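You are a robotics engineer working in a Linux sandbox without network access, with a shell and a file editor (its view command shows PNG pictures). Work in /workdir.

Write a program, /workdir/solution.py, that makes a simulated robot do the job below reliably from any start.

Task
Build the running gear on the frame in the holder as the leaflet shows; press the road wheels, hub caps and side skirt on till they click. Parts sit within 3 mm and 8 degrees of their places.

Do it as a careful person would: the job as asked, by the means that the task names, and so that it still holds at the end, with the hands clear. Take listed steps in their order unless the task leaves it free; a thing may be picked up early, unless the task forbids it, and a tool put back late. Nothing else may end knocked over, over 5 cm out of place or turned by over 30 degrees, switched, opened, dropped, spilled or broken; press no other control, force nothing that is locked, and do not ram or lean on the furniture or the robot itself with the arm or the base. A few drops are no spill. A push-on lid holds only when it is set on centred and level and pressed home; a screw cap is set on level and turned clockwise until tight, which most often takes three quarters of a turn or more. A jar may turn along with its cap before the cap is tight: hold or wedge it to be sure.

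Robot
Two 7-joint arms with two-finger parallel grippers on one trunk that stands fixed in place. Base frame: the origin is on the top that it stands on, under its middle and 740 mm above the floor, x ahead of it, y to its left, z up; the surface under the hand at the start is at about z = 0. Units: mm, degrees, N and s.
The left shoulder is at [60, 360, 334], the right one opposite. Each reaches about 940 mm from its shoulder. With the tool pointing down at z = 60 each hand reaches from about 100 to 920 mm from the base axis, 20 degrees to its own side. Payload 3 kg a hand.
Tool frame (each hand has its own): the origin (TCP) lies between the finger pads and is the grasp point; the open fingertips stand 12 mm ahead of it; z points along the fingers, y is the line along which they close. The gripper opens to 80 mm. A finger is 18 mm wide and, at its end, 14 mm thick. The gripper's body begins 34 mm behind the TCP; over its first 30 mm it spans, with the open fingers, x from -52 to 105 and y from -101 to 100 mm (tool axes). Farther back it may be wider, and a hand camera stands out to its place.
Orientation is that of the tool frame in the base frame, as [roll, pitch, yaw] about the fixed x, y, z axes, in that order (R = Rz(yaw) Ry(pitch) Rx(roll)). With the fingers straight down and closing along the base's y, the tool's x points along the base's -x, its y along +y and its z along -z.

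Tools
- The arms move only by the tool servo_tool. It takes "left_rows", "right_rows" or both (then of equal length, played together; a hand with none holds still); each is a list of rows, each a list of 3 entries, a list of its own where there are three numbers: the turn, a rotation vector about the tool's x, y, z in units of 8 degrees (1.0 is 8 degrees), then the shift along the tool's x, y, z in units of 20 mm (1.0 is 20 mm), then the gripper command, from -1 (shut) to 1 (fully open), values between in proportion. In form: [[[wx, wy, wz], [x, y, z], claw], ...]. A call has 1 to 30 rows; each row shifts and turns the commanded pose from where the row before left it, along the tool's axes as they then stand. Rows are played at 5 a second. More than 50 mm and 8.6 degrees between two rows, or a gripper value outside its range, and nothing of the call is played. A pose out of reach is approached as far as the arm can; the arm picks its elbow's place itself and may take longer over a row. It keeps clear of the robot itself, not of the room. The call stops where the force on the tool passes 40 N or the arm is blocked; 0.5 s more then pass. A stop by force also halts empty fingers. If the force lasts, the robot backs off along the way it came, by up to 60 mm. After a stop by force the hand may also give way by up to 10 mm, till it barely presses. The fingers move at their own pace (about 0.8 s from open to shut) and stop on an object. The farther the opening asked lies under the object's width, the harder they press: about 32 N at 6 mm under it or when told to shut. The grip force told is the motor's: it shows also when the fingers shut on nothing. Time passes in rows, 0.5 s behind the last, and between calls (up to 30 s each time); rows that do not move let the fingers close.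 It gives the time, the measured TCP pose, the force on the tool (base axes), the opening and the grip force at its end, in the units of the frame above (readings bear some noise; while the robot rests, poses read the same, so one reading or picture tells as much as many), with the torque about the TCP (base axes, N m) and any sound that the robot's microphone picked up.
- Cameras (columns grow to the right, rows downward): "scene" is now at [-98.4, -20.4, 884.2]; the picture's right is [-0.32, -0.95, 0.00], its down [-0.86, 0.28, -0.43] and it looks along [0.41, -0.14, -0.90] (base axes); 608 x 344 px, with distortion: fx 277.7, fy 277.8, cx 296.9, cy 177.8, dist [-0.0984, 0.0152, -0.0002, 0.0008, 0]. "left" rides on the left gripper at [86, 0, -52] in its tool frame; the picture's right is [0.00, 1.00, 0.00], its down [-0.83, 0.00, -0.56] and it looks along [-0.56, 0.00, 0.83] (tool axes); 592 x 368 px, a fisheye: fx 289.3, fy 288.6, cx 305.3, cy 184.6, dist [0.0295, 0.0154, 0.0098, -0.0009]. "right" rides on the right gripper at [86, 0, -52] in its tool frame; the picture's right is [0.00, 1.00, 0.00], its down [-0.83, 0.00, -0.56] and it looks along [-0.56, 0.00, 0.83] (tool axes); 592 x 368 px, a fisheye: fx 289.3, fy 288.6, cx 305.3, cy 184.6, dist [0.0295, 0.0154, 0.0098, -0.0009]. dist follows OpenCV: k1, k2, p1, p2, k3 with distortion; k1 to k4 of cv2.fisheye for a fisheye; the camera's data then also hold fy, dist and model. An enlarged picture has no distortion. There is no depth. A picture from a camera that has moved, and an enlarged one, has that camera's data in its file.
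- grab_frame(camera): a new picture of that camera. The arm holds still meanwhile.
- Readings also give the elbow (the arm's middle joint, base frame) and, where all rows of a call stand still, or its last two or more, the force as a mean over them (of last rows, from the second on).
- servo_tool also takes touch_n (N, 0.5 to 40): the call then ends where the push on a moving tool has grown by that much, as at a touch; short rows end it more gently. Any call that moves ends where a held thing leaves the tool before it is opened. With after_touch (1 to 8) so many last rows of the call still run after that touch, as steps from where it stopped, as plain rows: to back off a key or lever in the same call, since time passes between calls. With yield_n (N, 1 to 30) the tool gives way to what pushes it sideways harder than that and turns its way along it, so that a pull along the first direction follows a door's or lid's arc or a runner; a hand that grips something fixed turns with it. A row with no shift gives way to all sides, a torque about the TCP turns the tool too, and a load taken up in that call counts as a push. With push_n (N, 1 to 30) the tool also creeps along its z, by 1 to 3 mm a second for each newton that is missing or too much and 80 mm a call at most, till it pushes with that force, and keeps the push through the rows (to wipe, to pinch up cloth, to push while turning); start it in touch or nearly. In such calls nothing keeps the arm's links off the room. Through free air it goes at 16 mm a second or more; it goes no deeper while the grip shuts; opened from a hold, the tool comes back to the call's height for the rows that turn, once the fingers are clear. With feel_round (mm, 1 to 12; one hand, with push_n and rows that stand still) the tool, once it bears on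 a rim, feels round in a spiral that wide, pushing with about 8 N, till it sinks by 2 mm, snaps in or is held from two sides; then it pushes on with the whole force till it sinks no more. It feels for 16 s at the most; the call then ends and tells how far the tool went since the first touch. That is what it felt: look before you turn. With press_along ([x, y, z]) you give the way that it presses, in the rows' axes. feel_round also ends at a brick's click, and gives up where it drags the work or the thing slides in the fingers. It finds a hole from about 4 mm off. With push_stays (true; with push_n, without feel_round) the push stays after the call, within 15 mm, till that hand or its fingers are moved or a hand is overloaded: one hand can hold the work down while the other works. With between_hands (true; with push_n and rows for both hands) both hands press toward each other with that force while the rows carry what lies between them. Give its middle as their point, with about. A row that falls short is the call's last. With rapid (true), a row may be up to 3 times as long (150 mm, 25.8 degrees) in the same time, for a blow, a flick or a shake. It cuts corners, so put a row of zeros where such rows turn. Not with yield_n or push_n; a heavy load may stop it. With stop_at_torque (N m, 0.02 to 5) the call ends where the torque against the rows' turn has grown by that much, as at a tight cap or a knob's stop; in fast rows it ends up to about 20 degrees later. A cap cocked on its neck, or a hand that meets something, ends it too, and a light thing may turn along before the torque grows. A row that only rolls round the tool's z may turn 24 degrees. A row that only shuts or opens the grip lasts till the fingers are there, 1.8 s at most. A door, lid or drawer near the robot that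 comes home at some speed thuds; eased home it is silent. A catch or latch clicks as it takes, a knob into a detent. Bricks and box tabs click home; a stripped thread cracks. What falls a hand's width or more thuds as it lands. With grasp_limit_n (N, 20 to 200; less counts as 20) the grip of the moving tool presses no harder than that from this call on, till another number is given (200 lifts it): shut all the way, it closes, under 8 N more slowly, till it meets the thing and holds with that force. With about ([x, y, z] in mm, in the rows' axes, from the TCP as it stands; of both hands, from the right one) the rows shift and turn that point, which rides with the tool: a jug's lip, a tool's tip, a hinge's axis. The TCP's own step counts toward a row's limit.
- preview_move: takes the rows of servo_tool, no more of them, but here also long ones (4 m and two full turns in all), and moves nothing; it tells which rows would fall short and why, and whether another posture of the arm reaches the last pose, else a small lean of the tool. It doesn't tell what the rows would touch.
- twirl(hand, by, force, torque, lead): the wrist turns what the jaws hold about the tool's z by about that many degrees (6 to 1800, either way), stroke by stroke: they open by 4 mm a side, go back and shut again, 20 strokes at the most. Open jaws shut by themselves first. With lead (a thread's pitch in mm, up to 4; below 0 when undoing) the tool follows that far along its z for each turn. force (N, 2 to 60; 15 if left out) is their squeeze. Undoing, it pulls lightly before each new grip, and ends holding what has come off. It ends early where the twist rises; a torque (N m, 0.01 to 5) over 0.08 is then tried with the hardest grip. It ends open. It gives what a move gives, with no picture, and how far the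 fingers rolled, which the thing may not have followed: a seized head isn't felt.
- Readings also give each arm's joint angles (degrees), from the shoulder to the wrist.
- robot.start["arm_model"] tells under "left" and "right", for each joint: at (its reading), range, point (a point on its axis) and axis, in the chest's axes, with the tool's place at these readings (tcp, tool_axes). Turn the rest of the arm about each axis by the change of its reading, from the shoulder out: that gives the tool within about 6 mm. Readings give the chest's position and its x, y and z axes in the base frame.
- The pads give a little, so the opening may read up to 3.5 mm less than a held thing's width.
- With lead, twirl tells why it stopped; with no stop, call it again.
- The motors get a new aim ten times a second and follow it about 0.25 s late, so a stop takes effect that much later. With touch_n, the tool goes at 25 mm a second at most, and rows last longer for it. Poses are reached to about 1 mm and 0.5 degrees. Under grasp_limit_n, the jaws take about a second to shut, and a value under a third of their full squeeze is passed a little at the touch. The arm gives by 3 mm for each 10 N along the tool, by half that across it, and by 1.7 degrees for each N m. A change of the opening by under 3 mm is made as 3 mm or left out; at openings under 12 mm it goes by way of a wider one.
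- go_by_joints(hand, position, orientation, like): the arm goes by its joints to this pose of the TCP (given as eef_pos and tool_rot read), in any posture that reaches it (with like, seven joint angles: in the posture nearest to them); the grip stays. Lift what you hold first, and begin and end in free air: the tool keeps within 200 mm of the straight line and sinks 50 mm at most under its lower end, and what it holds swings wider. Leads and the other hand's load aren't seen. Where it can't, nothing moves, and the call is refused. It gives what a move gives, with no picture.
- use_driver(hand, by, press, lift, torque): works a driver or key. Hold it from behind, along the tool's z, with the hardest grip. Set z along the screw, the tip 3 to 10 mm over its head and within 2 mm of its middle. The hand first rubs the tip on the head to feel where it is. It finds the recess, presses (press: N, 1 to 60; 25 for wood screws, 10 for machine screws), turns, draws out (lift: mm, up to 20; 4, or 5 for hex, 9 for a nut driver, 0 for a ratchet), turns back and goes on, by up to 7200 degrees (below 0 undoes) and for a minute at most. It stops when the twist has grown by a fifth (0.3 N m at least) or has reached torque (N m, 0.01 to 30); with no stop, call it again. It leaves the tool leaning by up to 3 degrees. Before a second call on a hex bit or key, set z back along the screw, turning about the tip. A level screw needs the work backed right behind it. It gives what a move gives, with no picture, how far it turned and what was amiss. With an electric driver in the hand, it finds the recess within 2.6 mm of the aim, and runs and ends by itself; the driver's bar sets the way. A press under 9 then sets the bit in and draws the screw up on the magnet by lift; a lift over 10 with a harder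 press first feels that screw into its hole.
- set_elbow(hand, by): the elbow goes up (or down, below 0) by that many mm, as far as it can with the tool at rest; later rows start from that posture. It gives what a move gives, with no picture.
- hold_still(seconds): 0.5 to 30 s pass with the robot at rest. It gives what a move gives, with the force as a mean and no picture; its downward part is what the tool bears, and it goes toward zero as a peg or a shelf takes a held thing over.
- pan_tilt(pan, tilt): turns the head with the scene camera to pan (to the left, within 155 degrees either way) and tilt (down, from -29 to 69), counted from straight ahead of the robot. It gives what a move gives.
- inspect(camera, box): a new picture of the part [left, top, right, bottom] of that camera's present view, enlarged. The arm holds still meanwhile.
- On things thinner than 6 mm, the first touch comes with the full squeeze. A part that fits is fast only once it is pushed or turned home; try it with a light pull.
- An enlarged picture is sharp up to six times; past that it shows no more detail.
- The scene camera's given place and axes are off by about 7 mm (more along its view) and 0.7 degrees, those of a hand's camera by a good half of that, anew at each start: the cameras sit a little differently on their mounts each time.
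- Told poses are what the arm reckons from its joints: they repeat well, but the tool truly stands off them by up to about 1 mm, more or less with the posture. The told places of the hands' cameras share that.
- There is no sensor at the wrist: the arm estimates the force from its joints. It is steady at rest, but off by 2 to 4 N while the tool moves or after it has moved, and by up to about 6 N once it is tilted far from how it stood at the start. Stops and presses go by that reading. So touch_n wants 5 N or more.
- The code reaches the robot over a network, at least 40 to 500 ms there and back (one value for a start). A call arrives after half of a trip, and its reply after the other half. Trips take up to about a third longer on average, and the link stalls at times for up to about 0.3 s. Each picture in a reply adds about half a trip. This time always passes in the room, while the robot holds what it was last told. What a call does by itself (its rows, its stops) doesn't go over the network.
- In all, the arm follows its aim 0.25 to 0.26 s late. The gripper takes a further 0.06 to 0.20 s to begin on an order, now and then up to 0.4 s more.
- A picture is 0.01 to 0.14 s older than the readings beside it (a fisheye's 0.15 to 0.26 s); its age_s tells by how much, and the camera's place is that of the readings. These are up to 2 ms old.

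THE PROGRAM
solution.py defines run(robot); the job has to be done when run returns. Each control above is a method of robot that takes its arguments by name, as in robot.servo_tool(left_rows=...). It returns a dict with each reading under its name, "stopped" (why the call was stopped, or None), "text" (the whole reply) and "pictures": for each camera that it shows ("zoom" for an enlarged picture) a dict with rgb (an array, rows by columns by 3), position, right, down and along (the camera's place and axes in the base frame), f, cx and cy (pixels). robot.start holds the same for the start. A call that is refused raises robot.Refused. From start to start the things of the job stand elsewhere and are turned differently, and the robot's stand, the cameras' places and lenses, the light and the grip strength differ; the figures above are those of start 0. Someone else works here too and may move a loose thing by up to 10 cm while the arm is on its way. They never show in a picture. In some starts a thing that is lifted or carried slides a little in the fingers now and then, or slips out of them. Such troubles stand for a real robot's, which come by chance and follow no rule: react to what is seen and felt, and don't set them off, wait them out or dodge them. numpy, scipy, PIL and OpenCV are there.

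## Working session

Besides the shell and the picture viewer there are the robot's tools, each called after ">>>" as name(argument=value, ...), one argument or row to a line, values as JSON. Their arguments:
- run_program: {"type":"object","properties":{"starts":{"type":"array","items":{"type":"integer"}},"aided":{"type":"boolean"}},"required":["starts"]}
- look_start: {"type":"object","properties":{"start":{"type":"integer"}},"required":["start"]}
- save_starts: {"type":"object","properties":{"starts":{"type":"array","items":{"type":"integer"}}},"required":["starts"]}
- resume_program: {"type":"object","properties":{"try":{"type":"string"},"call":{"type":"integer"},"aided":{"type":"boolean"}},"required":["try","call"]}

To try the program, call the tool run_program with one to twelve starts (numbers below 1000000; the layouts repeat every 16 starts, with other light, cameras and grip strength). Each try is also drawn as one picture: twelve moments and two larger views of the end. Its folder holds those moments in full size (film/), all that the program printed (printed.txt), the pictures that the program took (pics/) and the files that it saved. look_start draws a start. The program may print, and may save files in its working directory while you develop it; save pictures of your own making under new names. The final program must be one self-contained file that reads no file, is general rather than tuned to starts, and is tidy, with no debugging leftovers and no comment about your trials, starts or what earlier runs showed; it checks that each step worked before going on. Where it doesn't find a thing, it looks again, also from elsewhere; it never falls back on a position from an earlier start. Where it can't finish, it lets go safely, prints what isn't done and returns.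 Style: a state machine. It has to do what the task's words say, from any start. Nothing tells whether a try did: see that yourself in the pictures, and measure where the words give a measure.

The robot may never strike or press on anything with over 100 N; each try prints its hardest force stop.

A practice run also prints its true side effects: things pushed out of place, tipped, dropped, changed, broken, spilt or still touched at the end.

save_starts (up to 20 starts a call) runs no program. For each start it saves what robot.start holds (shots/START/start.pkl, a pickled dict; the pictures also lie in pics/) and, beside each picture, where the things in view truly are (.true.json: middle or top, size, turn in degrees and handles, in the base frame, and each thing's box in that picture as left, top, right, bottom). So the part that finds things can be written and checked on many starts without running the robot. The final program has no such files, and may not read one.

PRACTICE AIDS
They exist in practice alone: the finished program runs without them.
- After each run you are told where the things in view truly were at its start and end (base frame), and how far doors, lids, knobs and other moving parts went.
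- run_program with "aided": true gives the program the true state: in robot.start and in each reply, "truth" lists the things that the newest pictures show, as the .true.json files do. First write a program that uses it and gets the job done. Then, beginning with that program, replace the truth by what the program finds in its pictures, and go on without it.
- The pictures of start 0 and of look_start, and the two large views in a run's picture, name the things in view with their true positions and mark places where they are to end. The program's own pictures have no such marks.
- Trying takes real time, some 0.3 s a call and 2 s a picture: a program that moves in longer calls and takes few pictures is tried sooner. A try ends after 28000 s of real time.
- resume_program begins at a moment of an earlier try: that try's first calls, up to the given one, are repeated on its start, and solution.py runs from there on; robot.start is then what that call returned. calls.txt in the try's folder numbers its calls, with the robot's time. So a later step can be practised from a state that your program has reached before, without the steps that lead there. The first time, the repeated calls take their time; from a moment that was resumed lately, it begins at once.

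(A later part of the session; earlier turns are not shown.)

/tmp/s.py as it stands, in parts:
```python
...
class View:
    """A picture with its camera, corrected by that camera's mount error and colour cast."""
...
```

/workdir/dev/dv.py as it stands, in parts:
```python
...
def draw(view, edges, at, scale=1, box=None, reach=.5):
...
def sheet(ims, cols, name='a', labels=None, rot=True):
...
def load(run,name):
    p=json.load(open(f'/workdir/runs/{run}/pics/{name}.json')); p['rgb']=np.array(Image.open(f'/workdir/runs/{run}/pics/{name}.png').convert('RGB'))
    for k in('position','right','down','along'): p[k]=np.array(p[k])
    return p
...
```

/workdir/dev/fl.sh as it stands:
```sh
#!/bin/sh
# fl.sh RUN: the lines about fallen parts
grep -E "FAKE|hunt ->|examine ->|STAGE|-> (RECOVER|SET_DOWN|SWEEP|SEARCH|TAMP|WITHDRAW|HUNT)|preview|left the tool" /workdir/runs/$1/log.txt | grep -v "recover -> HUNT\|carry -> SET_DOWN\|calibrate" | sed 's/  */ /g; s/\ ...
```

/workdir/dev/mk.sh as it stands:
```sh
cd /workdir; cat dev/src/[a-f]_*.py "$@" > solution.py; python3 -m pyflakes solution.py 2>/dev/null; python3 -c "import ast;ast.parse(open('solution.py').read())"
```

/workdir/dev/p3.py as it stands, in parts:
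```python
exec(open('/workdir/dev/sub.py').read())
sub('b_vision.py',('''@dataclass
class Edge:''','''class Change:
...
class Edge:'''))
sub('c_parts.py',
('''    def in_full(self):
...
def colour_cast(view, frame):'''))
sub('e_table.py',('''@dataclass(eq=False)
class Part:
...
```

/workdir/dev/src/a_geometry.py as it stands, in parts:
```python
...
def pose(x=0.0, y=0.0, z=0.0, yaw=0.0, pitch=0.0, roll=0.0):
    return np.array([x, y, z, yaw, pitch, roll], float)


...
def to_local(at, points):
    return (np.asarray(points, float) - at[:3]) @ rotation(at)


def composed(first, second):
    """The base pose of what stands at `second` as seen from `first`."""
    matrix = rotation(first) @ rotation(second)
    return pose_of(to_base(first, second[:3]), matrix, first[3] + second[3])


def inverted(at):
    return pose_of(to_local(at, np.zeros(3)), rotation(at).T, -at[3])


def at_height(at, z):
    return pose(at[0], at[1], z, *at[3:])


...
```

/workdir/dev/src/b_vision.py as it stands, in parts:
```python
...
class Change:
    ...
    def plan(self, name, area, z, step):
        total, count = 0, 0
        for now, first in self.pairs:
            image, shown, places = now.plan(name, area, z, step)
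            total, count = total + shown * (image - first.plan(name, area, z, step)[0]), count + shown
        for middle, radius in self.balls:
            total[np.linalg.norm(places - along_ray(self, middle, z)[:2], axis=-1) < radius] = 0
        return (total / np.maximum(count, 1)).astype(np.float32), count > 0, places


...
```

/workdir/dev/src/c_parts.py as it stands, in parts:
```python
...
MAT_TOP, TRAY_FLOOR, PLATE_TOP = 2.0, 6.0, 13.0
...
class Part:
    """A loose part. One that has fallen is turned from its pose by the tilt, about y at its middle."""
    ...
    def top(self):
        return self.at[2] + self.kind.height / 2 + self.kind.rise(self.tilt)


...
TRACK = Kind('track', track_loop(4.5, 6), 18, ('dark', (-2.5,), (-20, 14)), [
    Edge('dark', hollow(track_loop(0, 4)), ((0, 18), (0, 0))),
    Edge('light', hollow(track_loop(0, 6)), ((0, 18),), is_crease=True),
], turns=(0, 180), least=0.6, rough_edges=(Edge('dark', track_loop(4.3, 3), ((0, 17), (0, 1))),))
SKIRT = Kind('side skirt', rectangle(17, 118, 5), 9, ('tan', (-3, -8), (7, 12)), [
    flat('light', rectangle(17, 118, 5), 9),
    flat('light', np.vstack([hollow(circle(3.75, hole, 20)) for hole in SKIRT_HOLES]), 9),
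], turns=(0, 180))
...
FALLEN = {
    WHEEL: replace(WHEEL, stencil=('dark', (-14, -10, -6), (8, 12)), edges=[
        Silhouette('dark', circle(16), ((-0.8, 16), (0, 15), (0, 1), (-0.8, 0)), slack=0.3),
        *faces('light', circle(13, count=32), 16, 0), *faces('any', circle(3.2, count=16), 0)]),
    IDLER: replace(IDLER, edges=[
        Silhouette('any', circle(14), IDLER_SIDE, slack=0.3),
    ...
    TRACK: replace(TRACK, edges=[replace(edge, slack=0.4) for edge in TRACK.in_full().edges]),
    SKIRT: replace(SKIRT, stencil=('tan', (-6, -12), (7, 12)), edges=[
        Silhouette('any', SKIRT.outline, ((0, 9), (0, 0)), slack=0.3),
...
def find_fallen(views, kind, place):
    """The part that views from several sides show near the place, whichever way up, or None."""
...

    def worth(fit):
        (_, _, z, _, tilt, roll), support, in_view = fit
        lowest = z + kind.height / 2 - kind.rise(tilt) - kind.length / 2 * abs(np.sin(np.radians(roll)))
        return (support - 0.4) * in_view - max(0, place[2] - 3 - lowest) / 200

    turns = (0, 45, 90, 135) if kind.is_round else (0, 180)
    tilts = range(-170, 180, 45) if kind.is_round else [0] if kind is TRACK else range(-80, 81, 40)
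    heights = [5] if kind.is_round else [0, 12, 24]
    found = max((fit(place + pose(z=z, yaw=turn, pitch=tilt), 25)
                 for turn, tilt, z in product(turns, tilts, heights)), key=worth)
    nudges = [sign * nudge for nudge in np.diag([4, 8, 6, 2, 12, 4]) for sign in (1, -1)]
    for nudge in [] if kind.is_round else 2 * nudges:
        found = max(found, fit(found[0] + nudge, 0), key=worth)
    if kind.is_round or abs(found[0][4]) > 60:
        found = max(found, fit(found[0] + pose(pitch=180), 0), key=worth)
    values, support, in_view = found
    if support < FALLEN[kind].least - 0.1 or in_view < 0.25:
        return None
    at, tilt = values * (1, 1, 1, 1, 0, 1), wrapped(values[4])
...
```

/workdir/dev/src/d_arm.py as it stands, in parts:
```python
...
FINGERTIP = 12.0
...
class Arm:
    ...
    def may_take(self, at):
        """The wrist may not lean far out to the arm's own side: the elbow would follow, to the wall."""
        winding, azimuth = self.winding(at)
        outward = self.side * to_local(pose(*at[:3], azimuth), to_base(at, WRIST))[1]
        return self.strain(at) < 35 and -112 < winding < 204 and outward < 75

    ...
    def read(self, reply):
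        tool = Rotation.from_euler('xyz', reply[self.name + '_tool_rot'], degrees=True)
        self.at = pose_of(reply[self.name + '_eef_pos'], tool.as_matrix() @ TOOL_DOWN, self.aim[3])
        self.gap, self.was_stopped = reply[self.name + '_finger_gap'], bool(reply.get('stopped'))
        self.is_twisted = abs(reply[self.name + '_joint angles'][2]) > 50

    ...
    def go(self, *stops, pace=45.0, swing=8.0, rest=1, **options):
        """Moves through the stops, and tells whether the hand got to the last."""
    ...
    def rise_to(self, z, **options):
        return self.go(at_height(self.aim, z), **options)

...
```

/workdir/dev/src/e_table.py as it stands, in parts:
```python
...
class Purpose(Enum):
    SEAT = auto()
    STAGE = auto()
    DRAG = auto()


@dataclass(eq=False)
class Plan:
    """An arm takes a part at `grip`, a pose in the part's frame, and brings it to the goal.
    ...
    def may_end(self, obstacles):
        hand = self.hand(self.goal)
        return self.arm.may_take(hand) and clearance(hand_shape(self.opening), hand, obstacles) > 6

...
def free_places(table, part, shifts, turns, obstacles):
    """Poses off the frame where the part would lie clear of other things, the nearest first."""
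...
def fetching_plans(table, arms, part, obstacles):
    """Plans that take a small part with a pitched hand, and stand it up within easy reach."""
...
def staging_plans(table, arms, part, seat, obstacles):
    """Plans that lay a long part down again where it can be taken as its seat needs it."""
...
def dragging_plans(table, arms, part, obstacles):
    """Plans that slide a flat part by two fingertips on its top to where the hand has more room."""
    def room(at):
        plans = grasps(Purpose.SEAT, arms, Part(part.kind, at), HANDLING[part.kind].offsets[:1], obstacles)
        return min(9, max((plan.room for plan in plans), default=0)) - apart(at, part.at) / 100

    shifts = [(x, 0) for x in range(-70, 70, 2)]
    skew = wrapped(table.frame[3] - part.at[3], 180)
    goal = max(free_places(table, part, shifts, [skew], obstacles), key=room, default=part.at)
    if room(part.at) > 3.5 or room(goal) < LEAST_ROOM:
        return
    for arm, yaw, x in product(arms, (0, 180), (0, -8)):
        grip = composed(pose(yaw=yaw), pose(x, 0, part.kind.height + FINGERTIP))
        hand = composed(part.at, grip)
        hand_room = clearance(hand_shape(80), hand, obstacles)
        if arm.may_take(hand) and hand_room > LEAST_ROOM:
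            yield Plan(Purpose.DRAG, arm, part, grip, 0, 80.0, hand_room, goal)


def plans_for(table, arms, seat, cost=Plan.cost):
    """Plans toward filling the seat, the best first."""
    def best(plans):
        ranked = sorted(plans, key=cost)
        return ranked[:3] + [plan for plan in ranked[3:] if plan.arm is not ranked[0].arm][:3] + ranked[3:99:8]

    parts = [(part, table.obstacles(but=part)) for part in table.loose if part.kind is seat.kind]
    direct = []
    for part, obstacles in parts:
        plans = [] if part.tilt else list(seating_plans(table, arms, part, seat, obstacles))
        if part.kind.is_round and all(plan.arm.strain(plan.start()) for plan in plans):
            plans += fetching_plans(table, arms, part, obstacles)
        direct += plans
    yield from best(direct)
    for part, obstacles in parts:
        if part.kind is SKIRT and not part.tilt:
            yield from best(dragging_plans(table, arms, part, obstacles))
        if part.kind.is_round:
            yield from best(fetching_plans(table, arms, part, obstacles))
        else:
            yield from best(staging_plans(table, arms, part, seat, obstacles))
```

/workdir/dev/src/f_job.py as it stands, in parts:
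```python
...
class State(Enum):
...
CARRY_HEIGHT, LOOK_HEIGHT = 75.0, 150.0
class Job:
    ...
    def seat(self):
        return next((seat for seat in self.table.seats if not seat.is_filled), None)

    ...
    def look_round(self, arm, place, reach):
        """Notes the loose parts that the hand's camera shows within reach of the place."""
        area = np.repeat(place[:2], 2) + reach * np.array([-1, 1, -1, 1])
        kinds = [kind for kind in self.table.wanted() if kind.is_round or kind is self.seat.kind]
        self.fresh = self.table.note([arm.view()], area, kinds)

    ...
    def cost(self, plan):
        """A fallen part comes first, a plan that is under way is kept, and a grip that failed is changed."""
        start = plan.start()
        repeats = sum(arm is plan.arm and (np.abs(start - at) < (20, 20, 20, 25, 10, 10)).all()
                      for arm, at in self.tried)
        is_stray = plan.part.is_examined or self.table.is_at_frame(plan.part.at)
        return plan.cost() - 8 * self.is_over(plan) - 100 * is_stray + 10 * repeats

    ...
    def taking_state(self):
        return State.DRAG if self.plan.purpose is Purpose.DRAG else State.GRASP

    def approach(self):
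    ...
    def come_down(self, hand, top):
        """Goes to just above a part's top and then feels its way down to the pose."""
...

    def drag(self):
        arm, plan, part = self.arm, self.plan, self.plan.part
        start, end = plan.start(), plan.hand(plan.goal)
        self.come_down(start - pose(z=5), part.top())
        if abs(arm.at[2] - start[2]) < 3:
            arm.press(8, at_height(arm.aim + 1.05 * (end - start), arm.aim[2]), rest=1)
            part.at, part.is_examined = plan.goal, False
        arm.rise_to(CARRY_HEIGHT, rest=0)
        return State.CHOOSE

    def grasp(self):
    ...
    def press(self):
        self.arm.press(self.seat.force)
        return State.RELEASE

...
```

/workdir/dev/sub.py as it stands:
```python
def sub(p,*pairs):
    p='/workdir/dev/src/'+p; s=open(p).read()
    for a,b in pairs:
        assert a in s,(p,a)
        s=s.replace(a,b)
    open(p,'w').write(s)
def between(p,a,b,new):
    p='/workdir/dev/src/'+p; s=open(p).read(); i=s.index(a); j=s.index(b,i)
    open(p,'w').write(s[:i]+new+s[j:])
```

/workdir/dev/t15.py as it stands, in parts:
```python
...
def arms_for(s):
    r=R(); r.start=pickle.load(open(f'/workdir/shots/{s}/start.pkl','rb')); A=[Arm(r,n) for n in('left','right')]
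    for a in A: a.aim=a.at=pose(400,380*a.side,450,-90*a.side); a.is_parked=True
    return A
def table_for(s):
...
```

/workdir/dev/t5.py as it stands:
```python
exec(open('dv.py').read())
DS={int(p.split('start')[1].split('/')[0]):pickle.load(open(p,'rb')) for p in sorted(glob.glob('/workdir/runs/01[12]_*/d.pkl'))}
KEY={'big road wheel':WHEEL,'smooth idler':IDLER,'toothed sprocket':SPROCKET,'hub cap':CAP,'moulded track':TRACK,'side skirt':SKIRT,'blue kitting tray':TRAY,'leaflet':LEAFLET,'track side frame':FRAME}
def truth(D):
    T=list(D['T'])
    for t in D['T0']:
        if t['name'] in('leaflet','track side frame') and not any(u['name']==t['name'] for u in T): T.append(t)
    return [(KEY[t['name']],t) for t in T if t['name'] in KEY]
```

```bash
cd /workdir; dev/fl.sh 030_start54 200 | tail -n +70 | head -20; tail -12 runs/030_start54/log.txt | cut -c1-200; cat dev/dv.py; cat dev/t42.py; grep -c ELBOW runs/030_*/log.txt
```

```text
1364 #659-664 grasp -> RECOVER at [432 43 52 90 0 0.2] gap 0 tw 0
1372 #666-671 hunt -> EXAMINE [381 -13 13 0 ] [547 -25 2 -3 ] [469 -25 2 0 ] [432 -27 21 180.1]
 FAKE truth [381 -11 31.5] yaw -2 tilt 1
1388 #671-678 examine -> CHOOSE side skirt [381 -10 30 -2 0 0 ] tilt 0
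1441 #704-705 inspect -> WITHDRAW at [399 -380 450 90 0 0 ] gap 42 tw 0
1441.6 #704-704 choose -> INSPECT  SEAT right part [381.2 -10.1  30.8  -2.5] start [380.6 -25.1  45.3  87.5  -0.    0. ] open 50 room 1.3 end [399.7 -24.4  47.5  90.    0.    0. ] tilt 0>0
      fit road wheel guess [368.7  10.6  15.   -0.    0.    0. ] -> [368.48, 10.62, 15.34, -0.03, 0.0, 0.0] sup 1.00 inview 1.00
      fit road wheel guess [368.8  50.6  15.   -0.    0.    0. ] -> [368.41, 50.69, 15.26, -0.03, 0.0, 0.0] sup 1.00 inview 1.00
      fit road wheel guess [368.8  90.6  15.   -0.    0.    0. ] -> [368.29, 90.7, 15.24, -0.03, 0.0, 0.0] sup 1.00 inview 1.00
      fit road wheel guess [368.7 -29.4  15.   -0.    0.    0. ] -> [368.6, -29.41, 15.35, -0.03, 0.0, 0.0] sup 1.00 inview 1.00
      fit road wheel guess [368.7 -69.4  15.   -0.    0.    0. ] -> [368.68, -69.46, 15.37, -0.03, 0.0, 0.0] sup 1.00 inview 1.00
      fit road wheel guess [ 368.7 -109.4   15.    -0.     0.     0. ] -> [368.83, -109.47, 15.34, -0.03, 0.0, 0.0] sup 1.00 inview 1.00
      fit hub cap guess [380.8 129.6  31.5  -0.    0.    0. ] -> [380.15, 129.53, 31.6, -0.03, 0.0, 0.0] sup 0.83 inview 1.00
      fit hub cap guess [ 380.6 -148.4   31.5   -0.     0.     0. ] -> [381.16, -148.49, 31.6, -0.03, 0.0, 0.0] sup 0.86 inview 1.00
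      fit side skirt guess [399.7  -9.4  33.   -0.    0.    0. ] -> [399.63, -9.33, 33.27, 0.38, 0.0, 0.0] sup 1.00 inview 1.00
1441.6 #704-705 inspect -> WITHDRAW at [ 399.8 -380.3  450.4   90.     0.1    0. ] gap 42.5 tw 0
1441.6 #705-705 withdraw -> END at [ 399.8 -380.3  450.4   90.     0.1    0. ] gap 42.5 tw 0
# offline helpers
import pickle, json, glob, os, sys, time
from PIL import Image, ImageDraw
for f in sorted(glob.glob('/workdir/dev/src/[a-e]_*.py')): exec(compile(open(f).read(), f, 'exec'))
np.set_printoptions(suppress=True, precision=2, linewidth=200)
def pk(path):
    return list(pickle.load(open(path,'rb'))['pictures'].values())[0]
def draw(view, edges, at, scale=1, box=None, reach=.5):
    im = cv2.resize(view.picture['rgb'], None, fx=scale, fy=scale, interpolation=cv2.INTER_CUBIC)
    allp=[]
    for t in tracings(view, edges, at):
        t.follow(at, reach); m=t.misfit(at)
        for p, tr, mm in zip(t.pixels(at), t.trust, m):
            q=(p+.5)*scale-.5; allp.append(q)
            cv2.circle(im, (int(round(q[0]*16)), int(round(q[1]*16))), 20, (0,255,0) if tr>.5 and abs(mm)<2.5 else (255,0,0), -1, cv2.LINE_AA, 4)
    if box and allp:
        c=(np.min(allp,0)+np.max(allp,0))/2
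        im=cv2.getRectSubPix(im,(box,box),(float(round(c[0])),float(round(c[1]))))
    return im
def sheet(ims, cols, name='a', labels=None, rot=True):
    h=max(i.shape[0] for i in ims); w=max(i.shape[1] for i in ims)
    M=np.zeros(((len(ims)+cols-1)//cols*h, cols*w, 3), np.uint8)
    for k,i in enumerate(ims):
        if i.ndim==2: i=np.dstack([i]*3)
        i=np.ascontiguousarray(i[::-1,::-1] if rot else i)
        if labels: cv2.putText(i,labels[k],(3,14),cv2.FONT_HERSHEY_SIMPLEX,.45,(255,255,0),1,cv2.LINE_AA)
        M[k//cols*h:k//cols*h+i.shape[0], k%cols*w:k%cols*w+i.shape[1]]=i
    Image.fromarray(M).save(f'/workdir/pics/{name}.png')
def load(run,name):
    p=json.load(open(f'/workdir/runs/{run}/pics/{name}.json')); p['rgb']=np.array(Image.open(f'/workdir/runs/{run}/pics/{name}.png').convert('RGB'))
    for k in('position','right','down','along'): p[k]=np.array(p[k])
    return p
def cal(run): return pickle.load(open(f'/workdir/runs/{run}/cal.pkl','rb'))
def hand_of(p):
    # hand pose from a hand camera's wide picture
    y=p['right']; a=p['along']; d=p['down']; ang=np.arctan2(.56,.83)
    zt=np.cos(ang)*a-np.sin(ang)*d; xt=np.cross(y,zt)
    return p['position']-86*xt+52*zt, np.column_stack([-xt,y,-zt])
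exec(open('dv.py').read())
_adj=adjust; LAST=[]
def adjust(*a):
    r=_adj(*a); LAST.append(r); return r
def test(run,names,kind,place,show=True):
    C=cal(run); V=[View(load(run,n),*C[n.split('_')[1]][1:]) if 'zoom' not in n else None for n in names]
    LAST.clear(); p=find_fallen(V,kind,place); F=sorted(LAST,key=lambda f:-(f[1]-.4)*f[2])
    for v,s,n in F[:4]: print(v,round(s,2),round(n,2))
    v=F[0][0]; m=pose(z=kind.height/2); at=composed(composed(v*(1,1,1,1,0,1),m+pose(pitch=v[4])),-m)
    if show: sheet([draw(x,FALLEN[kind].edges,at,1.3) for x in V],2,rot=False)
    return p
if __name__=='__main__':
    run='029_start53'; L=[os.path.basename(f)[:-4] for f in sorted(glob.glob(f'/workdir/runs/{run}/pics/*.png'))]
    k=max(i for i in range(len(L)-3) if 'zoom' in L[i] and int(L[i][:3])<500 and 'zoom' not in L[i+1]); print(L[k+1:k+4])
    test(run,L[k+1:k+4],TRACK,pose(370,-10,13,0))
runs/030_start48/log.txt:0
runs/030_start52/log.txt:0
runs/030_start53/log.txt:0
runs/030_start54/log.txt:0
runs/030_start55/log.txt:0
runs/030_start58/log.txt:0
```

```bash
cd /workdir/dev; cat > t43.py <<'EOF'
exec(open('dv.py').read())
_adj=adjust; LAST=[]
def adjust(*a):
    r=_adj(*a); LAST.append(r); return r
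def E(run): return pickle.load(open(f'/workdir/runs/{run}/exams.pkl','rb'))
def at_of(v,kind):
    m=pose(z=kind.height/2); return composed(composed(v*(1,1,1,1,0,1),m+pose(pitch=v[4])),-m)
if __name__=='__main__':
    ex=[e for e in E('030_start54') if e['kind']=='side skirt']
    ims=[]
    for i in (0,4):
        e=ex[i]; V=[View(p,e['mount'],e['cast']) for p in e['views']]; LAST.clear(); p=find_fallen(V,SKIRT,e['place'])
        print(i,e['place'],e['truth']['centre'],p and (p.at,p.tilt))
        F=sorted(LAST,key=lambda f:-(f[1]-.4)*f[2])
        for v,s,n in F[:3]: print('   ',v,round(s,2),round(n,2))
        ims+=[draw(x,FALLEN[SKIRT].edges,at_of(F[0][0],SKIRT),1) for x in V]
    sheet(ims,3,rot=False)
EOF
python3 t43.py
```

```text
0 [547.   -25.44   2.    -3.     0.     0.  ] [390.0, -11.0, 41.0] None
    [550.48  -4.25 -17.88 180.04 -63.43   0.06] 0.59 0.7
    [553.14  -2.35 -14.87 180.06 -50.62   0.02] 0.51 0.81
    [553.09   6.57 -14.78 180.07 -50.67  -0.16] 0.5 0.82
4 [378.97 -13.28  13.     0.     0.     0.  ] [378.0, -11.0, 36.0] (array([387.27,  -7.48,  56.95,  -1.3 ,   0.  ,  -2.87]), np.float64(-105.64489222342957))
    [387.27  -7.48  56.95  -1.3  254.36  -2.87] 0.64 0.52
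    [388.87 -13.16  58.45  -2.33  66.9   -0.3 ] 0.58 0.68
    [389.93 -10.01  59.37   0.08  61.48  -0.04] 0.58 0.68
```

View /workdir/pics/a.png

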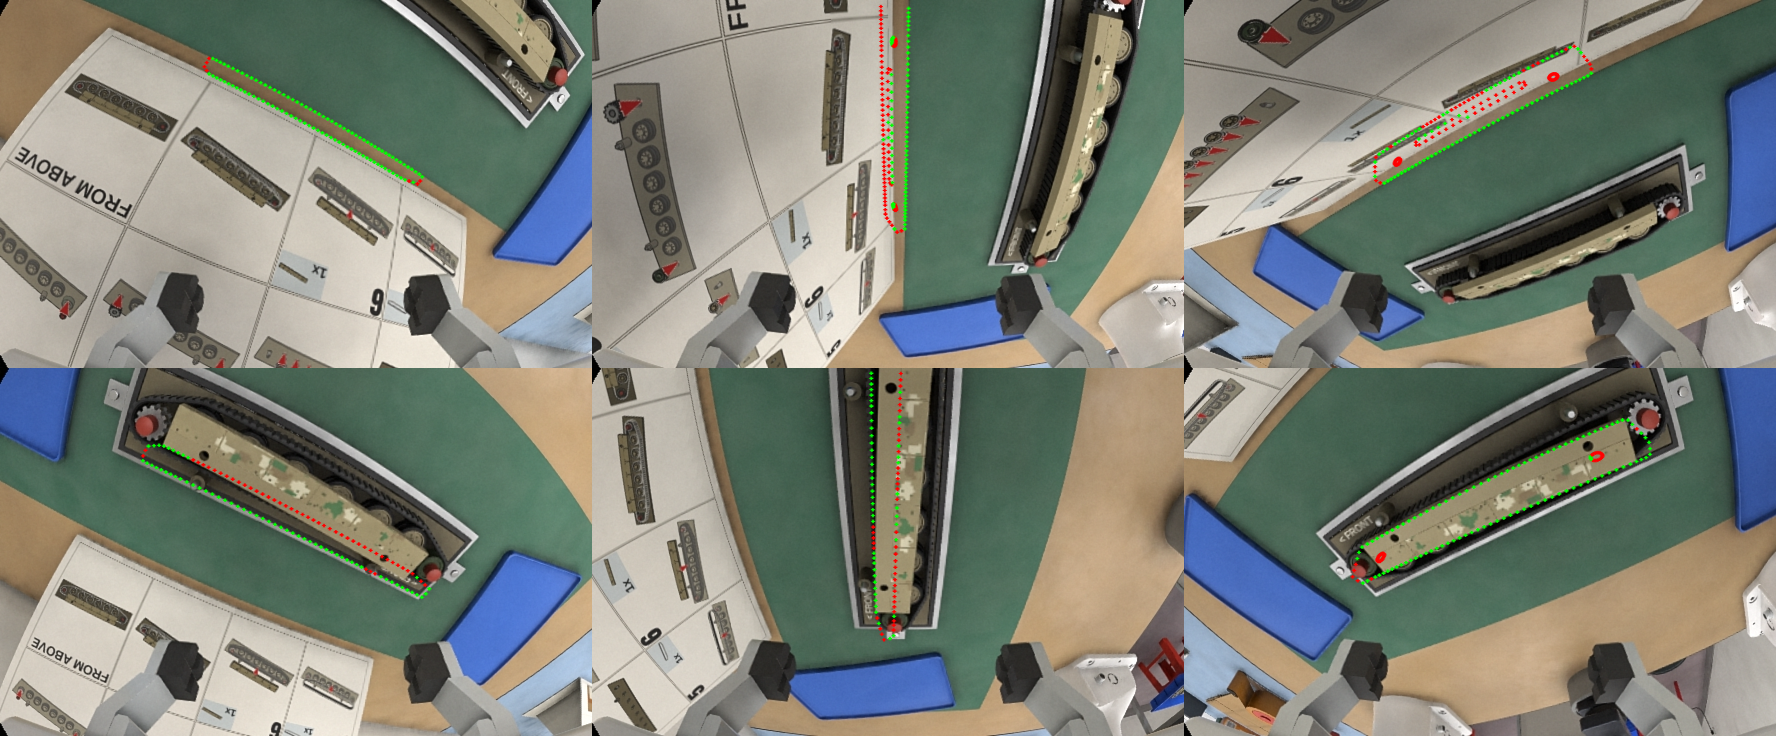

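```bash
cd /workdir/dev; ls ../runs/030_start54/pics | grep zoom | tr '\n' ' ' | cut -c1-1500; grep -n "skirt\|side" ../runs/030_start54/log.txt | grep -v "fit " | head -8 | cut -c1-330
```

```text
009_zoom.json 009_zoom.png 037_zoom.json 037_zoom.png 038_zoom.json 038_zoom.png 039_zoom.json 039_zoom.png 054_zoom.json 054_zoom.png 077_zoom.json 077_zoom.png 108_zoom.json 108_zoom.png 135_zoom.json 135_zoom.png 161_zoom.json 161_zoom.png 187_zoom.json 187_zoom.png 212_zoom.json 212_zoom.png 242_zoom.json 242_zoom.png 268_zoom.json 268_zoom.png 304_zoom.json 304_zoom.png 305_zoom.json 305_zoom.png 306_zoom.json 306_zoom.png 308_zoom.json 308_zoom.png 310_zoom.json 310_zoom.png 313_zoom.json 313_zoom.png 335_zoom.json 335_zoom.png 336_zoom.json 336_zoom.png 337_zoom.json 337_zoom.png 339_zoom.json 339_zoom.png 341_zoom.json 341_zoom.png 343_zoom.json 343_zoom.png 362_zoom.json 362_zoom.png 363_zoom.json 363_zoom.png 364_zoom.json 364_zoom.png 366_zoom.json 366_zoom.png 368_zoom.json 368_zoom.png 370_zoom.json 370_zoom.png 394_zoom.json 394_zoom.png 395_zoom.json 395_zoom.png 396_zoom.json 396_zoom.png 398_zoom.json 398_zoom.png 400_zoom.json 400_zoom.png 402_zoom.json 402_zoom.png 423_zoom.json 423_zoom.png 424_zoom.json 424_zoom.png 425_zoom.json 425_zoom.png 427_zoom.json 427_zoom.png 430_zoom.json 430_zoom.png 432_zoom.json 432_zoom.png 441_zoom.json 441_zoom.png 474_zoom.json 474_zoom.png 475_zoom.json 475_zoom.png 476_zoom.json 476_zoom.png 495_zoom.json 495_zoom.png 496_zoom.json 496_zoom.png 498_zoom.json 498_zoom.png 530_zoom.json 530_zoom.png 561_zoom.json 561_zoom.png 562_zoom.json 562_zoom.png 563_zoom.json 563_zoom.png 593_zoom.json 593_zoom.png 594_zoom.json 5
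3:  63.6 #25-30 search -> CHOOSE road[357.7 283.4   6. ] road[434.7 305.2   6. ] road[512.  326.9   6. ] road[ 332. -294.    6.] road[ 251.6 -292.7    6. ] road[ 412.2 -295.1    6. ] spro[ 371.2 -366.8    6. ] idle[453.8 385.1   6. ] hub [376.8 363.5   6. ] hub [ 291.  -365.7    6. ] trac[201.5   4.6   2.  179.5] side[509.8 -25.
131:      #187 {'push_n': 10, 'feel_round': 3} pos [ 381.8 -149.    30.3] F [1.4 0.2 0.9] gap 27.0 heard None stop stopped in row 8 (right hand): it sank and bears again, or is held from two sides; the commanded pose is now t
286: 904.8 #477-478 choose -> APPROACH side skirt DRAG right part [509.8 -25.1   2.   -1.5] start [509.8 -25.1  23.   -1.5   0.    0. ] open 80 room 12.6 end [471.8 -25.1  23.   -0.    0.    0. ] tilt 0>0
287: 911.1 #478-480 approach -> CHOOSE side[509.1 -25.1   2.   -1.6]
288: 911.1 #480-481 choose -> DRAG side skirt DRAG right part [509.1 -25.1   2.   -1.6] start [509.1 -25.1  23.   -1.6   0.    0. ] open 80 room 12.9 end [471.1 -25.1  23.   -0.    0.    0. ] tilt 0>0
294: 926.1 #489-490 choose -> APPROACH side skirt SEAT right part [471.1 -25.1   2.   -0. ] start [471.1 -40.1  15.5  90.    0.    0. ] open 40 room 7.1 end [399.7 -24.4  46.5  90.    0.    0. ] tilt 0>0
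295: 931.2 #490-492 approach -> CHOOSE side[469.2 -25.6   2.    0.1]
296: 931.2 #492-493 choose -> GRASP side skirt SEAT right part [469.2 -25.6   2.    0.1] start [469.2 -40.6  15.5  90.1   0.    0. ] open 40 room 5.2 end [399.7 -24.4  46.5  90.    0.    0. ] tilt 0>0
```

```bash
cd /workdir/dev; cat > t44.py <<'EOF'
exec(open('t43.py').read().split("if __name__")[0])
import sys
def fit(V,kind,guess,span):
    return _adj(V,FALLEN[kind].edges,guess,(20,20,15,30,30,10),span,(6,4,3,2,1,.6),lambda v: at_of(v,kind))
for run in sorted(glob.glob('/workdir/runs/03*/exams.pkl')):
  run=run.split('/')[-2]
  for i,e in enumerate(E(run)):
    kind={'track':TRACK,'side skirt':SKIRT}.get(e['kind'])
    if kind is None or e['truth'] is None: continue
    t=e['truth']; c=np.array(t['centre'])-(0,0,kind.height/2)
    V=[View(p,e['mount'],e['cast']) for p in e['views']]; LAST.clear(); t0=time.time(); p=find_fallen(V,kind,e['place']); dt=time.time()-t0
    best=max(LAST,key=lambda f:(f[1]-.4)*f[2])
    ref=max((fit(V,kind,pose(*c,t['yaw']+90+y,s*t['tilt']),0) for s in(1,-1) for y in (0,180)),key=lambda f:f[1])
    print(run,i,kind.name[:5],'place',e['place'][:4],'truth',c,t['yaw']+90,t['tilt'],f'| ref {ref[0]} {ref[1]:.2f} {ref[2]:.2f}\n     ->',p and (p.at,round(p.tilt)),f'{best[1]:.2f} {best[2]:.2f} {dt:.1f}s')
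EOF
OMP_NUM_THREADS=1 python3 t44.py | sed 's/  */ /g; s/array//'
```

```text
030_start48 6 track place [ 322. -122.74 2. 0. ] truth [ 324. -122. 9.] 0.0 16 | ref [ 322.07 -121.2 9.33 -0.08 -15.33 -0.34] 0.67 0.80
 -> (([ 324.21, -120.77, 8.58, -0.06, -0. , 0.11]), -8) 0.70 0.82 7.0s
030_start52 5 track place [325. -40.67 2. 6. ] truth [324. -38. 16.] 6.0 36 | ref [324.12 -36.98 15.68 5.58 -33.78 0.1 ] 0.68 0.82
 -> (([324.12, -36.97, 15.67, 5.58, -0. , 0.09]), -34) 0.69 0.82 6.2s
030_start52 6 track place [223. -34.67 2. 24. ] truth [318. -39. 8.] 2.0 14 | ref [316.41 -38. 5.75 2.02 -22.98 0.15] 0.55 0.67
 -> None 0.15 0.75 5.9s
030_start52 7 track place [316. -37.67 2. 3. ] truth [318. -39. 8.] 2.0 14 | ref [317.54 -32.49 6.04 1.9 -11.58 -1.95] 0.51 0.83
 -> (([319.92, -37.55, 7.99, 1.78, -0. , -0.34]), 0) 0.56 0.80 6.0s
030_start54 5 track place [390.75 4.49 13. 0. ] truth [378. 3. 38.] -1.0 11 | ref [377.87 3.12 37.17 -1.13 -11.11 -1.91] 0.69 0.84
 -> (([377.84, 3.28, 37.21, -1.13, -0. , -1.93]), -11) 0.70 0.83 6.1s
030_start54 6 track place [372.98 -1.43 13. 3. ] truth [372. 3. 28.] 0.0 5 | ref [372.55 5.47 25.25 -0.18 7.53 -4.81] 0.65 0.84
 -> (([371.32, 3.64, 28.57, -0.08, -0. , -5.7 ]), 0) 0.65 0.82 7.1s
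030_start54 7 side place [547. -25.44 2. -3. ] truth [390. -11. 36.5] 2.0 20 | ref [389.46 -10.78 36.2 1.93 -19.19 0.23] 0.88 0.64
 -> None 0.59 0.70 10.2s
030_start54 8 side place [469. -25.44 2. 0. ] truth [390. -11. 36.5] 2.0 20 | ref [390.01 -10.48 36.32 2.14 -19.89 -0. ] 0.85 0.75
 -> (([432.67, 9. , 21.41, 180.12, 0. , -0.12]), 72) 0.63 0.60 10.1s
030_start54 9 side place [547. -25.44 2. -3. ] truth [387. -12. 36.5] 1.0 18 | ref [386.48 -11.14 35.75 1.27 -16.82 0.22] 0.91 0.63
 -> None 0.51 0.82 10.0s
030_start54 10 side place [469. -25.44 2. 0. ] truth [387. -12. 36.5] 1.0 18 | ref [386.91 -11.03 35.75 1.48 -17.38 0.06] 0.86 0.72
 -> (([432.68, 15.62, 21.3 , 0.1 , -0. , 0.08]), -72) 0.65 0.60 8.8s
030_start54 11 side place [378.97 -13.28 13. 0. ] truth [378. -11. 31.5] -3.0 1 | ref [377.23 -10.4 30.89 -2.54 -0.85 0.05] 0.84 0.79
 -> (([387.27, -7.48, 56.95, -1.3 , 0. , -2.87]), -106) 0.64 0.52 10.5s
030_start54 12 side place [378.97 -13.28 13. 0. ] truth [378. -11. 31.5] -3.0 1 | ref [377.36 -10.39 30.87 -2.55 -0.35 0.06] 0.83 0.79
 -> None 0.55 0.81 11.0s
030_start54 13 side place [547. -25.44 2. -3. ] truth [378. -11. 31.5] -3.0 1 | ref [376.3 -10.44 30.09 -2.75 -0.52 0.31] 0.89 0.63
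 -> None 0.60 0.71 11.2s
030_start54 14 side place [469. -25.44 2. 0. ] truth [378. -11. 31.5] -3.0 1 | ref [377.02 -10.34 30.63 -2.53 -0.59 0.12] 0.86 0.71
 -> (([432.47, 13.52, 20.99, 0.1 , -0. , 0.21]), -72) 0.65 0.60 10.1s
030_start54 15 side place [378.97 -13.28 13. 0. ] truth [377. -11. 31.5] -2.0 1 | ref [376.82 -10.2 30.97 -2.32 -0.68 0.01] 0.84 0.79
 -> None 0.55 0.80 11.1s
030_start54 16 side place [547. -25.44 2. -3. ] truth [377. -11. 31.5] -2.0 1 | ref [376.24 -10.12 30.7 -2.5 -0.72 0.23] 0.90 0.63
 -> None 0.55 0.55 8.7s
030_start54 17 side place [469. -25.44 2. 0. ] truth [377. -11. 31.5] -2.0 1 | ref [376.56 -10.23 30.74 -2.34 -0.69 0.08] 0.86 0.70
 -> (([432.66, -27.76, 21.51, 180.11, 0. , -0.05]), 72) 0.66 0.62 9.1s
030_start54 18 side place [381.93 -13.28 13. 0. ] truth [381. -11. 31.5] -2.0 1 | ref [381.24 -10.13 30.84 -2.46 0.25 0.04] 0.82 0.79
 -> (([381.24, -10.14, 30.82, -2.46, 0. , 0.05]), 0) 0.83 0.79 10.0s
030_start55 1 track place [331. 26.33 2. 0. ] truth [332. 26. 16.] 2.0 36 | ref [331.53 26.32 15.46 1.43 -33.85 0.06] 0.76 0.83
 -> (([331.53, 26.33, 15.45, 1.43, -0. , 0.06]), -34) 0.77 0.83 6.9s
030_start55 2 track place [319. 26.33 2. 0. ] truth [320. 28. 8.] -1.0 14 | ref [318.85 27.87 8.59 -0.87 -11.66 0.44] 0.65 0.80
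 -> (([318.84, 27.64, 8.39, -0.87, -0. , 0.44]), -12) 0.66 0.80 6.8s
030_start58 4 track place [274. 15.4 2. 0. ] truth [275. 17. 8.] 0.0 14 | ref [274.32 17.23 9.26 -0.02 -13.21 -0.23] 0.59 0.83
 -> (([276.81, 15.48, 8.91, 0.1 , -0. , -0.29]), 0) 0.61 0.81 6.6s
```

```bash
cd /workdir/dev; cat > /tmp/p.py <<'EOF'
exec(open('/workdir/dev/sub.py').read())
sub('c_parts.py',
("""    heights = [5] if kind.is_round else [0, 12, 24]
    found = max((fit(place + pose(z=z, yaw=turn, pitch=tilt), 25)
                 for turn, tilt, z in product(turns, tilts, heights)), key=worth)
""","""    heights, spans = ([5], [25]) if kind.is_round else ([0, 12, 24], [25, 8])
    found = max((fit(place + pose(z=z, yaw=turn, pitch=tilt), span)
                 for turn, tilt, z, span in product(turns, tilts, heights, spans)), key=worth)
"""),
("SKIRT: replace(SKIRT, stencil=('tan', (-6, -12), (7, 12)), edges=[","SKIRT: replace(SKIRT, stencil=('tan', (-6, -12), (7, 12)), least=0.8, edges=["))
sub('b_vision.py',
("""        return (total / np.maximum(count, 1)).astype(np.float32), count > 0, places""",
"""        return np.maximum(total / np.maximum(count, 1), 0).astype(np.float32), count > 0, places"""))
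EOF
python3 /tmp/p.py; OMP_NUM_THREADS=1 python3 t44.py | sed 's/  */ /g; s/array//; s/place.*truth/truth/; s/| ref.*//' | paste - - | grep -v "truth.*-> None.*zzz"
```

```text
030_start48 6 track truth [ 324. -122. 9.] 0.0 16 	 -> (([ 324.21, -120.73, 8.52, -0.06, -0. , 0.12]), -8) 0.70 0.82 8.0s
030_start52 5 track truth [324. -38. 16.] 6.0 36 	 -> (([324.12, -36.97, 15.67, 5.58, -0. , 0.09]), -34) 0.69 0.82 8.3s
030_start52 6 track truth [318. -39. 8.] 2.0 14 	 -> None 0.15 0.75 8.1s
030_start52 7 track truth [318. -39. 8.] 2.0 14 	 -> (([319.84, -37.6 , 7.81, 1.79, -0. , -0.36]), 0) 0.56 0.80 8.2s
030_start54 5 track truth [378. 3. 38.] -1.0 11 	 -> (([377.84, 3.28, 37.21, -1.13, -0. , -1.93]), -11) 0.70 0.83 8.5s
030_start54 6 track truth [372. 3. 28.] 0.0 5 	 -> (([371.32, 3.64, 28.57, -0.08, -0. , -5.7 ]), 0) 0.65 0.82 8.6s
030_start54 7 side truth [390. -11. 36.5] 2.0 20 	 -> None 0.59 0.70 15.6s
030_start54 8 side truth [390. -11. 36.5] 2.0 20 	 -> None 0.63 0.60 16.4s
030_start54 9 side truth [387. -12. 36.5] 1.0 18 	 -> None 0.59 0.69 15.9s
030_start54 10 side truth [387. -12. 36.5] 1.0 18 	 -> None 0.65 0.60 15.3s
030_start54 11 side truth [378. -11. 31.5] -3.0 1 	 -> (([377.23, -10.4 , 30.9 , -2.54, -0. , 0.05]), 0) 0.84 0.79 16.2s
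030_start54 12 side truth [378. -11. 31.5] -3.0 1 	 -> (([377.36, -10.38, 30.86, -2.55, -0. , 0.07]), 0) 0.84 0.79 16.6s
030_start54 13 side truth [378. -11. 31.5] -3.0 1 	 -> None 0.58 0.71 15.1s
030_start54 14 side truth [378. -11. 31.5] -3.0 1 	 -> None 0.65 0.60 16.0s
030_start54 15 side truth [377. -11. 31.5] -2.0 1 	 -> (([376.82, -10.2 , 30.96, -2.32, -0. , 0.02]), 0) 0.84 0.79 16.4s
030_start54 16 side truth [377. -11. 31.5] -2.0 1 	 -> None 0.53 0.65 17.1s
030_start54 17 side truth [377. -11. 31.5] -2.0 1 	 -> None 0.66 0.62 16.8s
030_start54 18 side truth [381. -11. 31.5] -2.0 1 	 -> (([381.24, -10.13, 30.85, -2.46, 0. , 0.04]), 0) 0.83 0.79 16.5s
030_start55 1 track truth [332. 26. 16.] 2.0 36 	 -> (([331.53, 26.33, 15.45, 1.43, -0. , 0.06]), -34) 0.77 0.83 8.1s
030_start55 2 track truth [320. 28. 8.] -1.0 14 	 -> (([318.84, 27.64, 8.39, -0.87, -0. , 0.44]), -12) 0.66 0.80 7.7s
030_start58 4 track truth [275. 17. 8.] 0.0 14 	 -> (([276.81, 15.48, 8.91, 0.1 , -0. , -0.29]), 0) 0.61 0.81 8.9s
```

```bash
cd /workdir/dev; cat > /tmp/p.py <<'EOF'
exec(open('/workdir/dev/sub.py').read())
sub('e_table.py',
("    DRAG = auto()\n","    DRAG = auto()\n    HOOK = auto()\n"),
("""        grip = composed(pose(yaw=yaw), pose(x, 0, part.kind.height + FINGERTIP))
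""","""        grip = composed(pose(yaw=yaw), pose(x, 0, part.kind.height + FINGERTIP + abs(part.tilt) / 6))
"""),
("""def plans_for(table""",'''def hooking_plans(table, arms, part, obstacles):
    """Plans that pull a track off the frame's near edge, by two fingertips in its loop."""
    x = to_local(table.frame, part.at[:3])[0]
    places = free_places(table, part, [(to - x, 0) for to in (-125, -145)], [0], obstacles)
    for place, arm, yaw in product(islice(places, int(-70 < x < -30)), arms, (0, 180)):
        hand = pose(part.at[0] - 4, part.at[1], 10 + FINGERTIP, part.at[3] + yaw)
        grip, goal = composed(inverted(part.at), hand), pose(*place[:2], *part.at[2:])
        plan = Plan(Purpose.HOOK, arm, part, grip, 0, 80.0, 6, goal)
        if arm.may_take(hand) and plan.may_end(obstacles):
            yield plan


def plans_for(table'''),
("""        if part.kind is SKIRT and not part.tilt:
            yield from best(dragging_plans(table, arms, part, obstacles))
        if part.kind.is_round:
            yield from best(fetching_plans(table, arms, part, obstacles))
        else:
            yield from best(staging_plans(table, arms, part, seat, obstacles))
""","""        if part.kind.is_round:
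            yield from best(fetching_plans(table, arms, part, obstacles))
            continue
        if part.kind is SKIRT and abs(part.tilt) < 40 and part.at[2] < PLATE_TOP + 5:
            yield from best(dragging_plans(table, arms, part, obstacles))
        hooks = hooking_plans(table, arms, part, obstacles) if part.kind is TRACK else []
        yield from best([*hooks, *staging_plans(table, arms, part, seat, obstacles)])
"""))
sub('f_job.py',
("    DRAG = auto()\n","    DRAG = auto()\n    HOOK = auto()\n"),
("        return State.DRAG if self.plan.purpose is Purpose.DRAG else State.GRASP\n",
 "        return {Purpose.DRAG: State.DRAG, Purpose.HOOK: State.HOOK}.get(self.plan.purpose, State.GRASP)\n"),
("""    def drag(self):
        arm, plan, part = self.arm, self.plan, self.plan.part
        start, end = plan.start(), plan.hand(plan.goal)
        self.come_down(start - pose(z=5), part.top())
        if abs(arm.at[2] - start[2]) < 3:
            arm.press(8, at_height(arm.aim + 1.05 * (end - start), arm.aim[2]), rest=1)
            part.at, part.is_examined = plan.goal, False
        arm.rise_to(CARRY_HEIGHT, rest=0)
        return State.CHOOSE
""",'''    def look_again(self):
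        """Draws back from a long part that the hand has moved, and looks where it lies now."""
        self.table.loose.remove(self.plan.part)
        self.arm.rise_to(LOOK_HEIGHT, rest=2)
        self.look_round(self.arm, self.plan.goal, 260)
        return State.CHOOSE if any(part.kind is self.seat.kind for part in self.fresh) else State.HUNT

    def drag(self):
        """Slides the skirt along under two fingertips."""
        arm, plan = self.arm, self.plan
        start, end = plan.start(), plan.hand(plan.goal)
        self.come_down(start - pose(z=5), plan.part.top())
        if abs(arm.at[2] - start[2]) < 3 + 2 * plan.part.is_examined:
            arm.press(8, at_height(arm.aim + 1.05 * (end - start), arm.aim[2]), rest=1)
        return self.look_again()

    def hook(self):
        """Pulls the track along by two fingertips in its loop."""
        arm, plan = self.arm, self.plan
        self.tried.append((arm, plan.start()))
        self.come_down(plan.start(), plan.part.top())
        arm.rise_to(arm.at[2] + 1, rest=0)
        arm.go(at_height(plan.hand(plan.goal), arm.aim[2]), pace=4, touch_n=15)
        return self.look_again()
'''))
EOF
python3 /tmp/p.py; cat t15.py | head -50
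```

```text
exec(open('t5.py').read())
class R: pass
def arms_for(s):
    r=R(); r.start=pickle.load(open(f'/workdir/shots/{s}/start.pkl','rb')); A=[Arm(r,n) for n in('left','right')]
    for a in A: a.aim=a.at=pose(400,380*a.side,450,-90*a.side); a.is_parked=True
    return A
def table_for(s):
    T=[]
    for f in glob.glob(f'/workdir/shots/{s}/pics/*.true.json'):
        for t in json.load(open(f))['things']:
            if t['name'] in KEY and not any(u['name']==t['name'] and apart(u['centre'],t['centre'])<5 for u in T): T.append(t)
    P=lambda t,z:pose(*t['centre'][:2],z,wrapped(t['yaw']+90))
    tb=Table(P([t for t in T if KEY[t["name"]] is FRAME][0],0),arms_for(s))
    for t in T:
        k=KEY[t['name']]
        if k is TRAY: tb.trays.append(pose(*t['centre'][:2],2,t['yaw']))
        elif k is LEAFLET: tb.leaflet=composed(P(t,0),pose(-66.5))
        elif k is not FRAME: tb.loose.append(Part(k,P(t,t['foot_top_z'][0])*[1,1,1,not k.is_round,0,0]))
    return tb
if __name__=='__main__':
  for s in range(16):
    A=arms_for(s); tb=table_for(s); out=[]; t0=time.time()
    for seat in tb.seats:
        for k in range(4):
            p=next(plans_for(tb,A,seat),None)
            if p is None: out.append('NONE '+seat.name); break
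            st=p.start()
            if not seat.kind.is_round: out.append(f"| {seat.name[:5]} {p.purpose.name} {p.arm.name[0]} off{np.hypot(*p.grip[:2]):.0f} u{p.arm.winding(st)[0]:.0f} r{p.room:.1f} o{p.opening-seat.kind.width:.0f} L{p.lean}"+('' if p.purpose is Purpose.SEAT else f" d{np.round((p.goal-p.part.at)[[0,1,3]]).astype(int).tolist()}"))
            else: out.append(f"{p.arm.name[0]}{st[3]+90*p.arm.side:.0f}"+(f"!{apart(st,p.arm.base):.0f}" if p.arm.strain(st) else "")+(f"[F p{p.grip[4]:.0f} r{p.room:.0f} d{np.round((p.goal-p.part.at)[:2]).astype(int).tolist()}]" if p.purpose is Purpose.STAGE else ""))
            p.arm.at=p.hand(p.goal)
            for a in A:
                a.is_parked=a is not p.arm
            if p.purpose is Purpose.SEAT: tb.loose.remove(p.part); break
            p.part.at=p.goal
        seat.is_filled=True
    print(s,' '.join(out),round(time.time()-t0,1))
```

```bash
cd /workdir/dev; cat > /tmp/p.py <<'EOF'
exec(open('/workdir/dev/sub.py').read())
sub('f_job.py',
('''    def look_again(self):
        """Draws back from a long part that the hand has moved, and looks where it lies now."""
        self.table.loose.remove(self.plan.part)
        self.arm.rise_to(LOOK_HEIGHT, rest=2)
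        self.look_round(self.arm, self.plan.goal, 260)
        return State.CHOOSE if any(part.kind is self.seat.kind for part in self.fresh) else State.HUNT
''','''    def leave_slid(self):
        """Draws back from a part that should now lie flat at the goal; the next approach checks that."""
        part, goal = self.plan.part, self.plan.goal
        part.at, part.tilt, part.is_examined = pose(*goal[:2], MAT_TOP, goal[3]), 0.0, False
        self.arm.rise_to(CARRY_HEIGHT, rest=0)
        return State.CHOOSE
'''))
s=open('/workdir/dev/src/f_job.py').read().replace('self.look_again()','self.leave_slid()'); open('/workdir/dev/src/f_job.py','w').write(s)
EOF
python3 /tmp/p.py; cat > t45.py <<'EOF'
exec(open('t15.py').read().split("if __name__")[0])
for s,kind,at,tilt in ((0,TRACK,pose(324,-120,8.5),-8),(4,TRACK,pose(324,-37,15.7,5.6),-34),(4,TRACK,pose(319,-37,8,1.8),0),(7,TRACK,pose(318,27,8),-12),(10,TRACK,pose(276,15,8),0),(4,TRACK,pose(302,-10,2),0),(4,SKIRT,pose(330,-10,8),-19),(4,SKIRT,pose(430,-10,8),19)):
    A=arms_for(s); tb=table_for(s)
    for seat in tb.seats:
        if seat.kind is kind: break
        seat.is_filled=True
    tb.loose=[p for p in tb.loose if p.kind is SKIRT and kind is TRACK]+[Part(kind,at,tilt,True)]
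    t0=time.time(); L=list(islice(plans_for(tb,A,seat),3))
    print(s,kind.name,at[:4],tilt,round(time.time()-t0,1))
    for p in L: print('    ',p.purpose.name,p.arm.name,p.start(),p.hand(p.goal),round(p.cost(),1))
EOF
OMP_NUM_THREADS=1 python3 t45.py | sed 's/  */ /g'
```

```text
0 track [ 324. -120. 8.5 0. ] -8 0.2
 HOOK right [ 320. -120. 22. 0. 0. 0.] [ 251. -120. 22. -0. 0. 0.] 23.6
 HOOK right [ 320. -120. 22. 180. 0. 0.] [ 251. -120. 22. 180. 0. 0.] 23.6
 HOOK left [ 320. -120. 22. -180. 0. 0.] [ 251. -120. 22. -180. 0. 0.] 26.8
4 track [324. -37. 15.7 5.6] -34 0.7
 HOOK right [320. -37. 22. 5.6 0. 0. ] [251. -37. 22. 5.6 0. 0. ] 22.4
 HOOK right [320. -37. 22. 185.6 0. 0. ] [251. -37. 22. 185.6 0. 0. ] 23.1
 HOOK left [ 320. -37. 22. -174.4 0. 0. ] [ 251. -37. 22. -174.4 0. 0. ] 23.4
4 track [319. -37. 8. 1.8] 0 0.2
 HOOK right [315. -37. 22. 1.8 0. 0. ] [251. -37. 22. 1.8 0. 0. ] 24.4
 HOOK right [315. -37. 22. 181.8 0. 0. ] [251. -37. 22. 181.8 0. 0. ] 24.7
 HOOK left [ 315. -37. 22. -178.2 0. 0. ] [ 251. -37. 22. -178.2 0. 0. ] 25.4
7 track [318. 27. 8. 0.] -12 0.2
 HOOK left [314. 27. 22. 0. 0. 0.] [251. 27. 22. 0. 0. 0.] 24.7
 HOOK left [ 314. 27. 22. -180. 0. 0.] [ 251. 27. 22. -180. 0. 0.] 24.7
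 HOOK right [314. 27. 22. 0. 0. 0.] [251. 27. 22. 0. 0. 0.] 25.4
10 track [276. 15. 8. 0.] 0 0.2
 HOOK left [272. 15. 22. -0. 0. 0.] [201. 15. 22. 0. 0. 0.] 24.6
 HOOK left [ 272. 15. 22. -180. 0. 0.] [ 201. 15. 22. -180. 0. 0.] 24.6
 HOOK right [272. 15. 22. -0. 0. 0.] [201. 15. 22. 0. 0. 0.] 25.0
4 track [302. -10. 2. 0.] 0 0.1
 SEAT right [302. -66. 27.5 90. 0. -4. ] [374. -66. 38.5 90. 0. 0. ] 28.8
 SEAT right [302. -66. 27.5 90. 0. -4. ] [374. -66. 38.5 90. 0. 0. ] 28.8
 SEAT left [302. 46. 27.5 -90. 0. 4. ] [374. 46. 38.5 -90. 0. 0. ] 29.1
4 side skirt [330. -10. 8. 0.] -19 0.3
 DRAG right [330. -10. 32.17 0. 0. 0. ] [284. -10. 26.17 0. 0. 0. ] 26.5
 DRAG right [330. -10. 32.17 180. 0. 0. ] [284. -10. 26.17 180. 0. 0. ] 26.5
 DRAG left [ 330. -10. 32.17 -180. 0. 0. ] [ 284. -10. 26.17 -180. 0. 0. ] 26.8
4 side skirt [430. -10. 8. 0.] 19 0.3
 DRAG right [430. -10. 32.17 0. 0. 0. ] [472. -10. 26.17 0. 0. 0. ] 27.6
 DRAG right [430. -10. 32.17 180. 0. 0. ] [472. -10. 26.17 180. 0. 0. ] 27.6
 DRAG left [430. -10. 32.17 0. 0. 0. ] [472. -10. 26.17 0. 0. 0. ] 27.8
```

```bash
cd /workdir; cat > /tmp/cfg.py <<'EOF'
SEED = 3
CHANCE = lambda kind: 0 if kind.is_round else 1
EOF
sh dev/mk.sh dev/dbg.py dev/tumble.py /tmp/cfg.py; python3 -c "import ast;ast.parse(open('solution.py').read())"
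```

```text
(no output)
```

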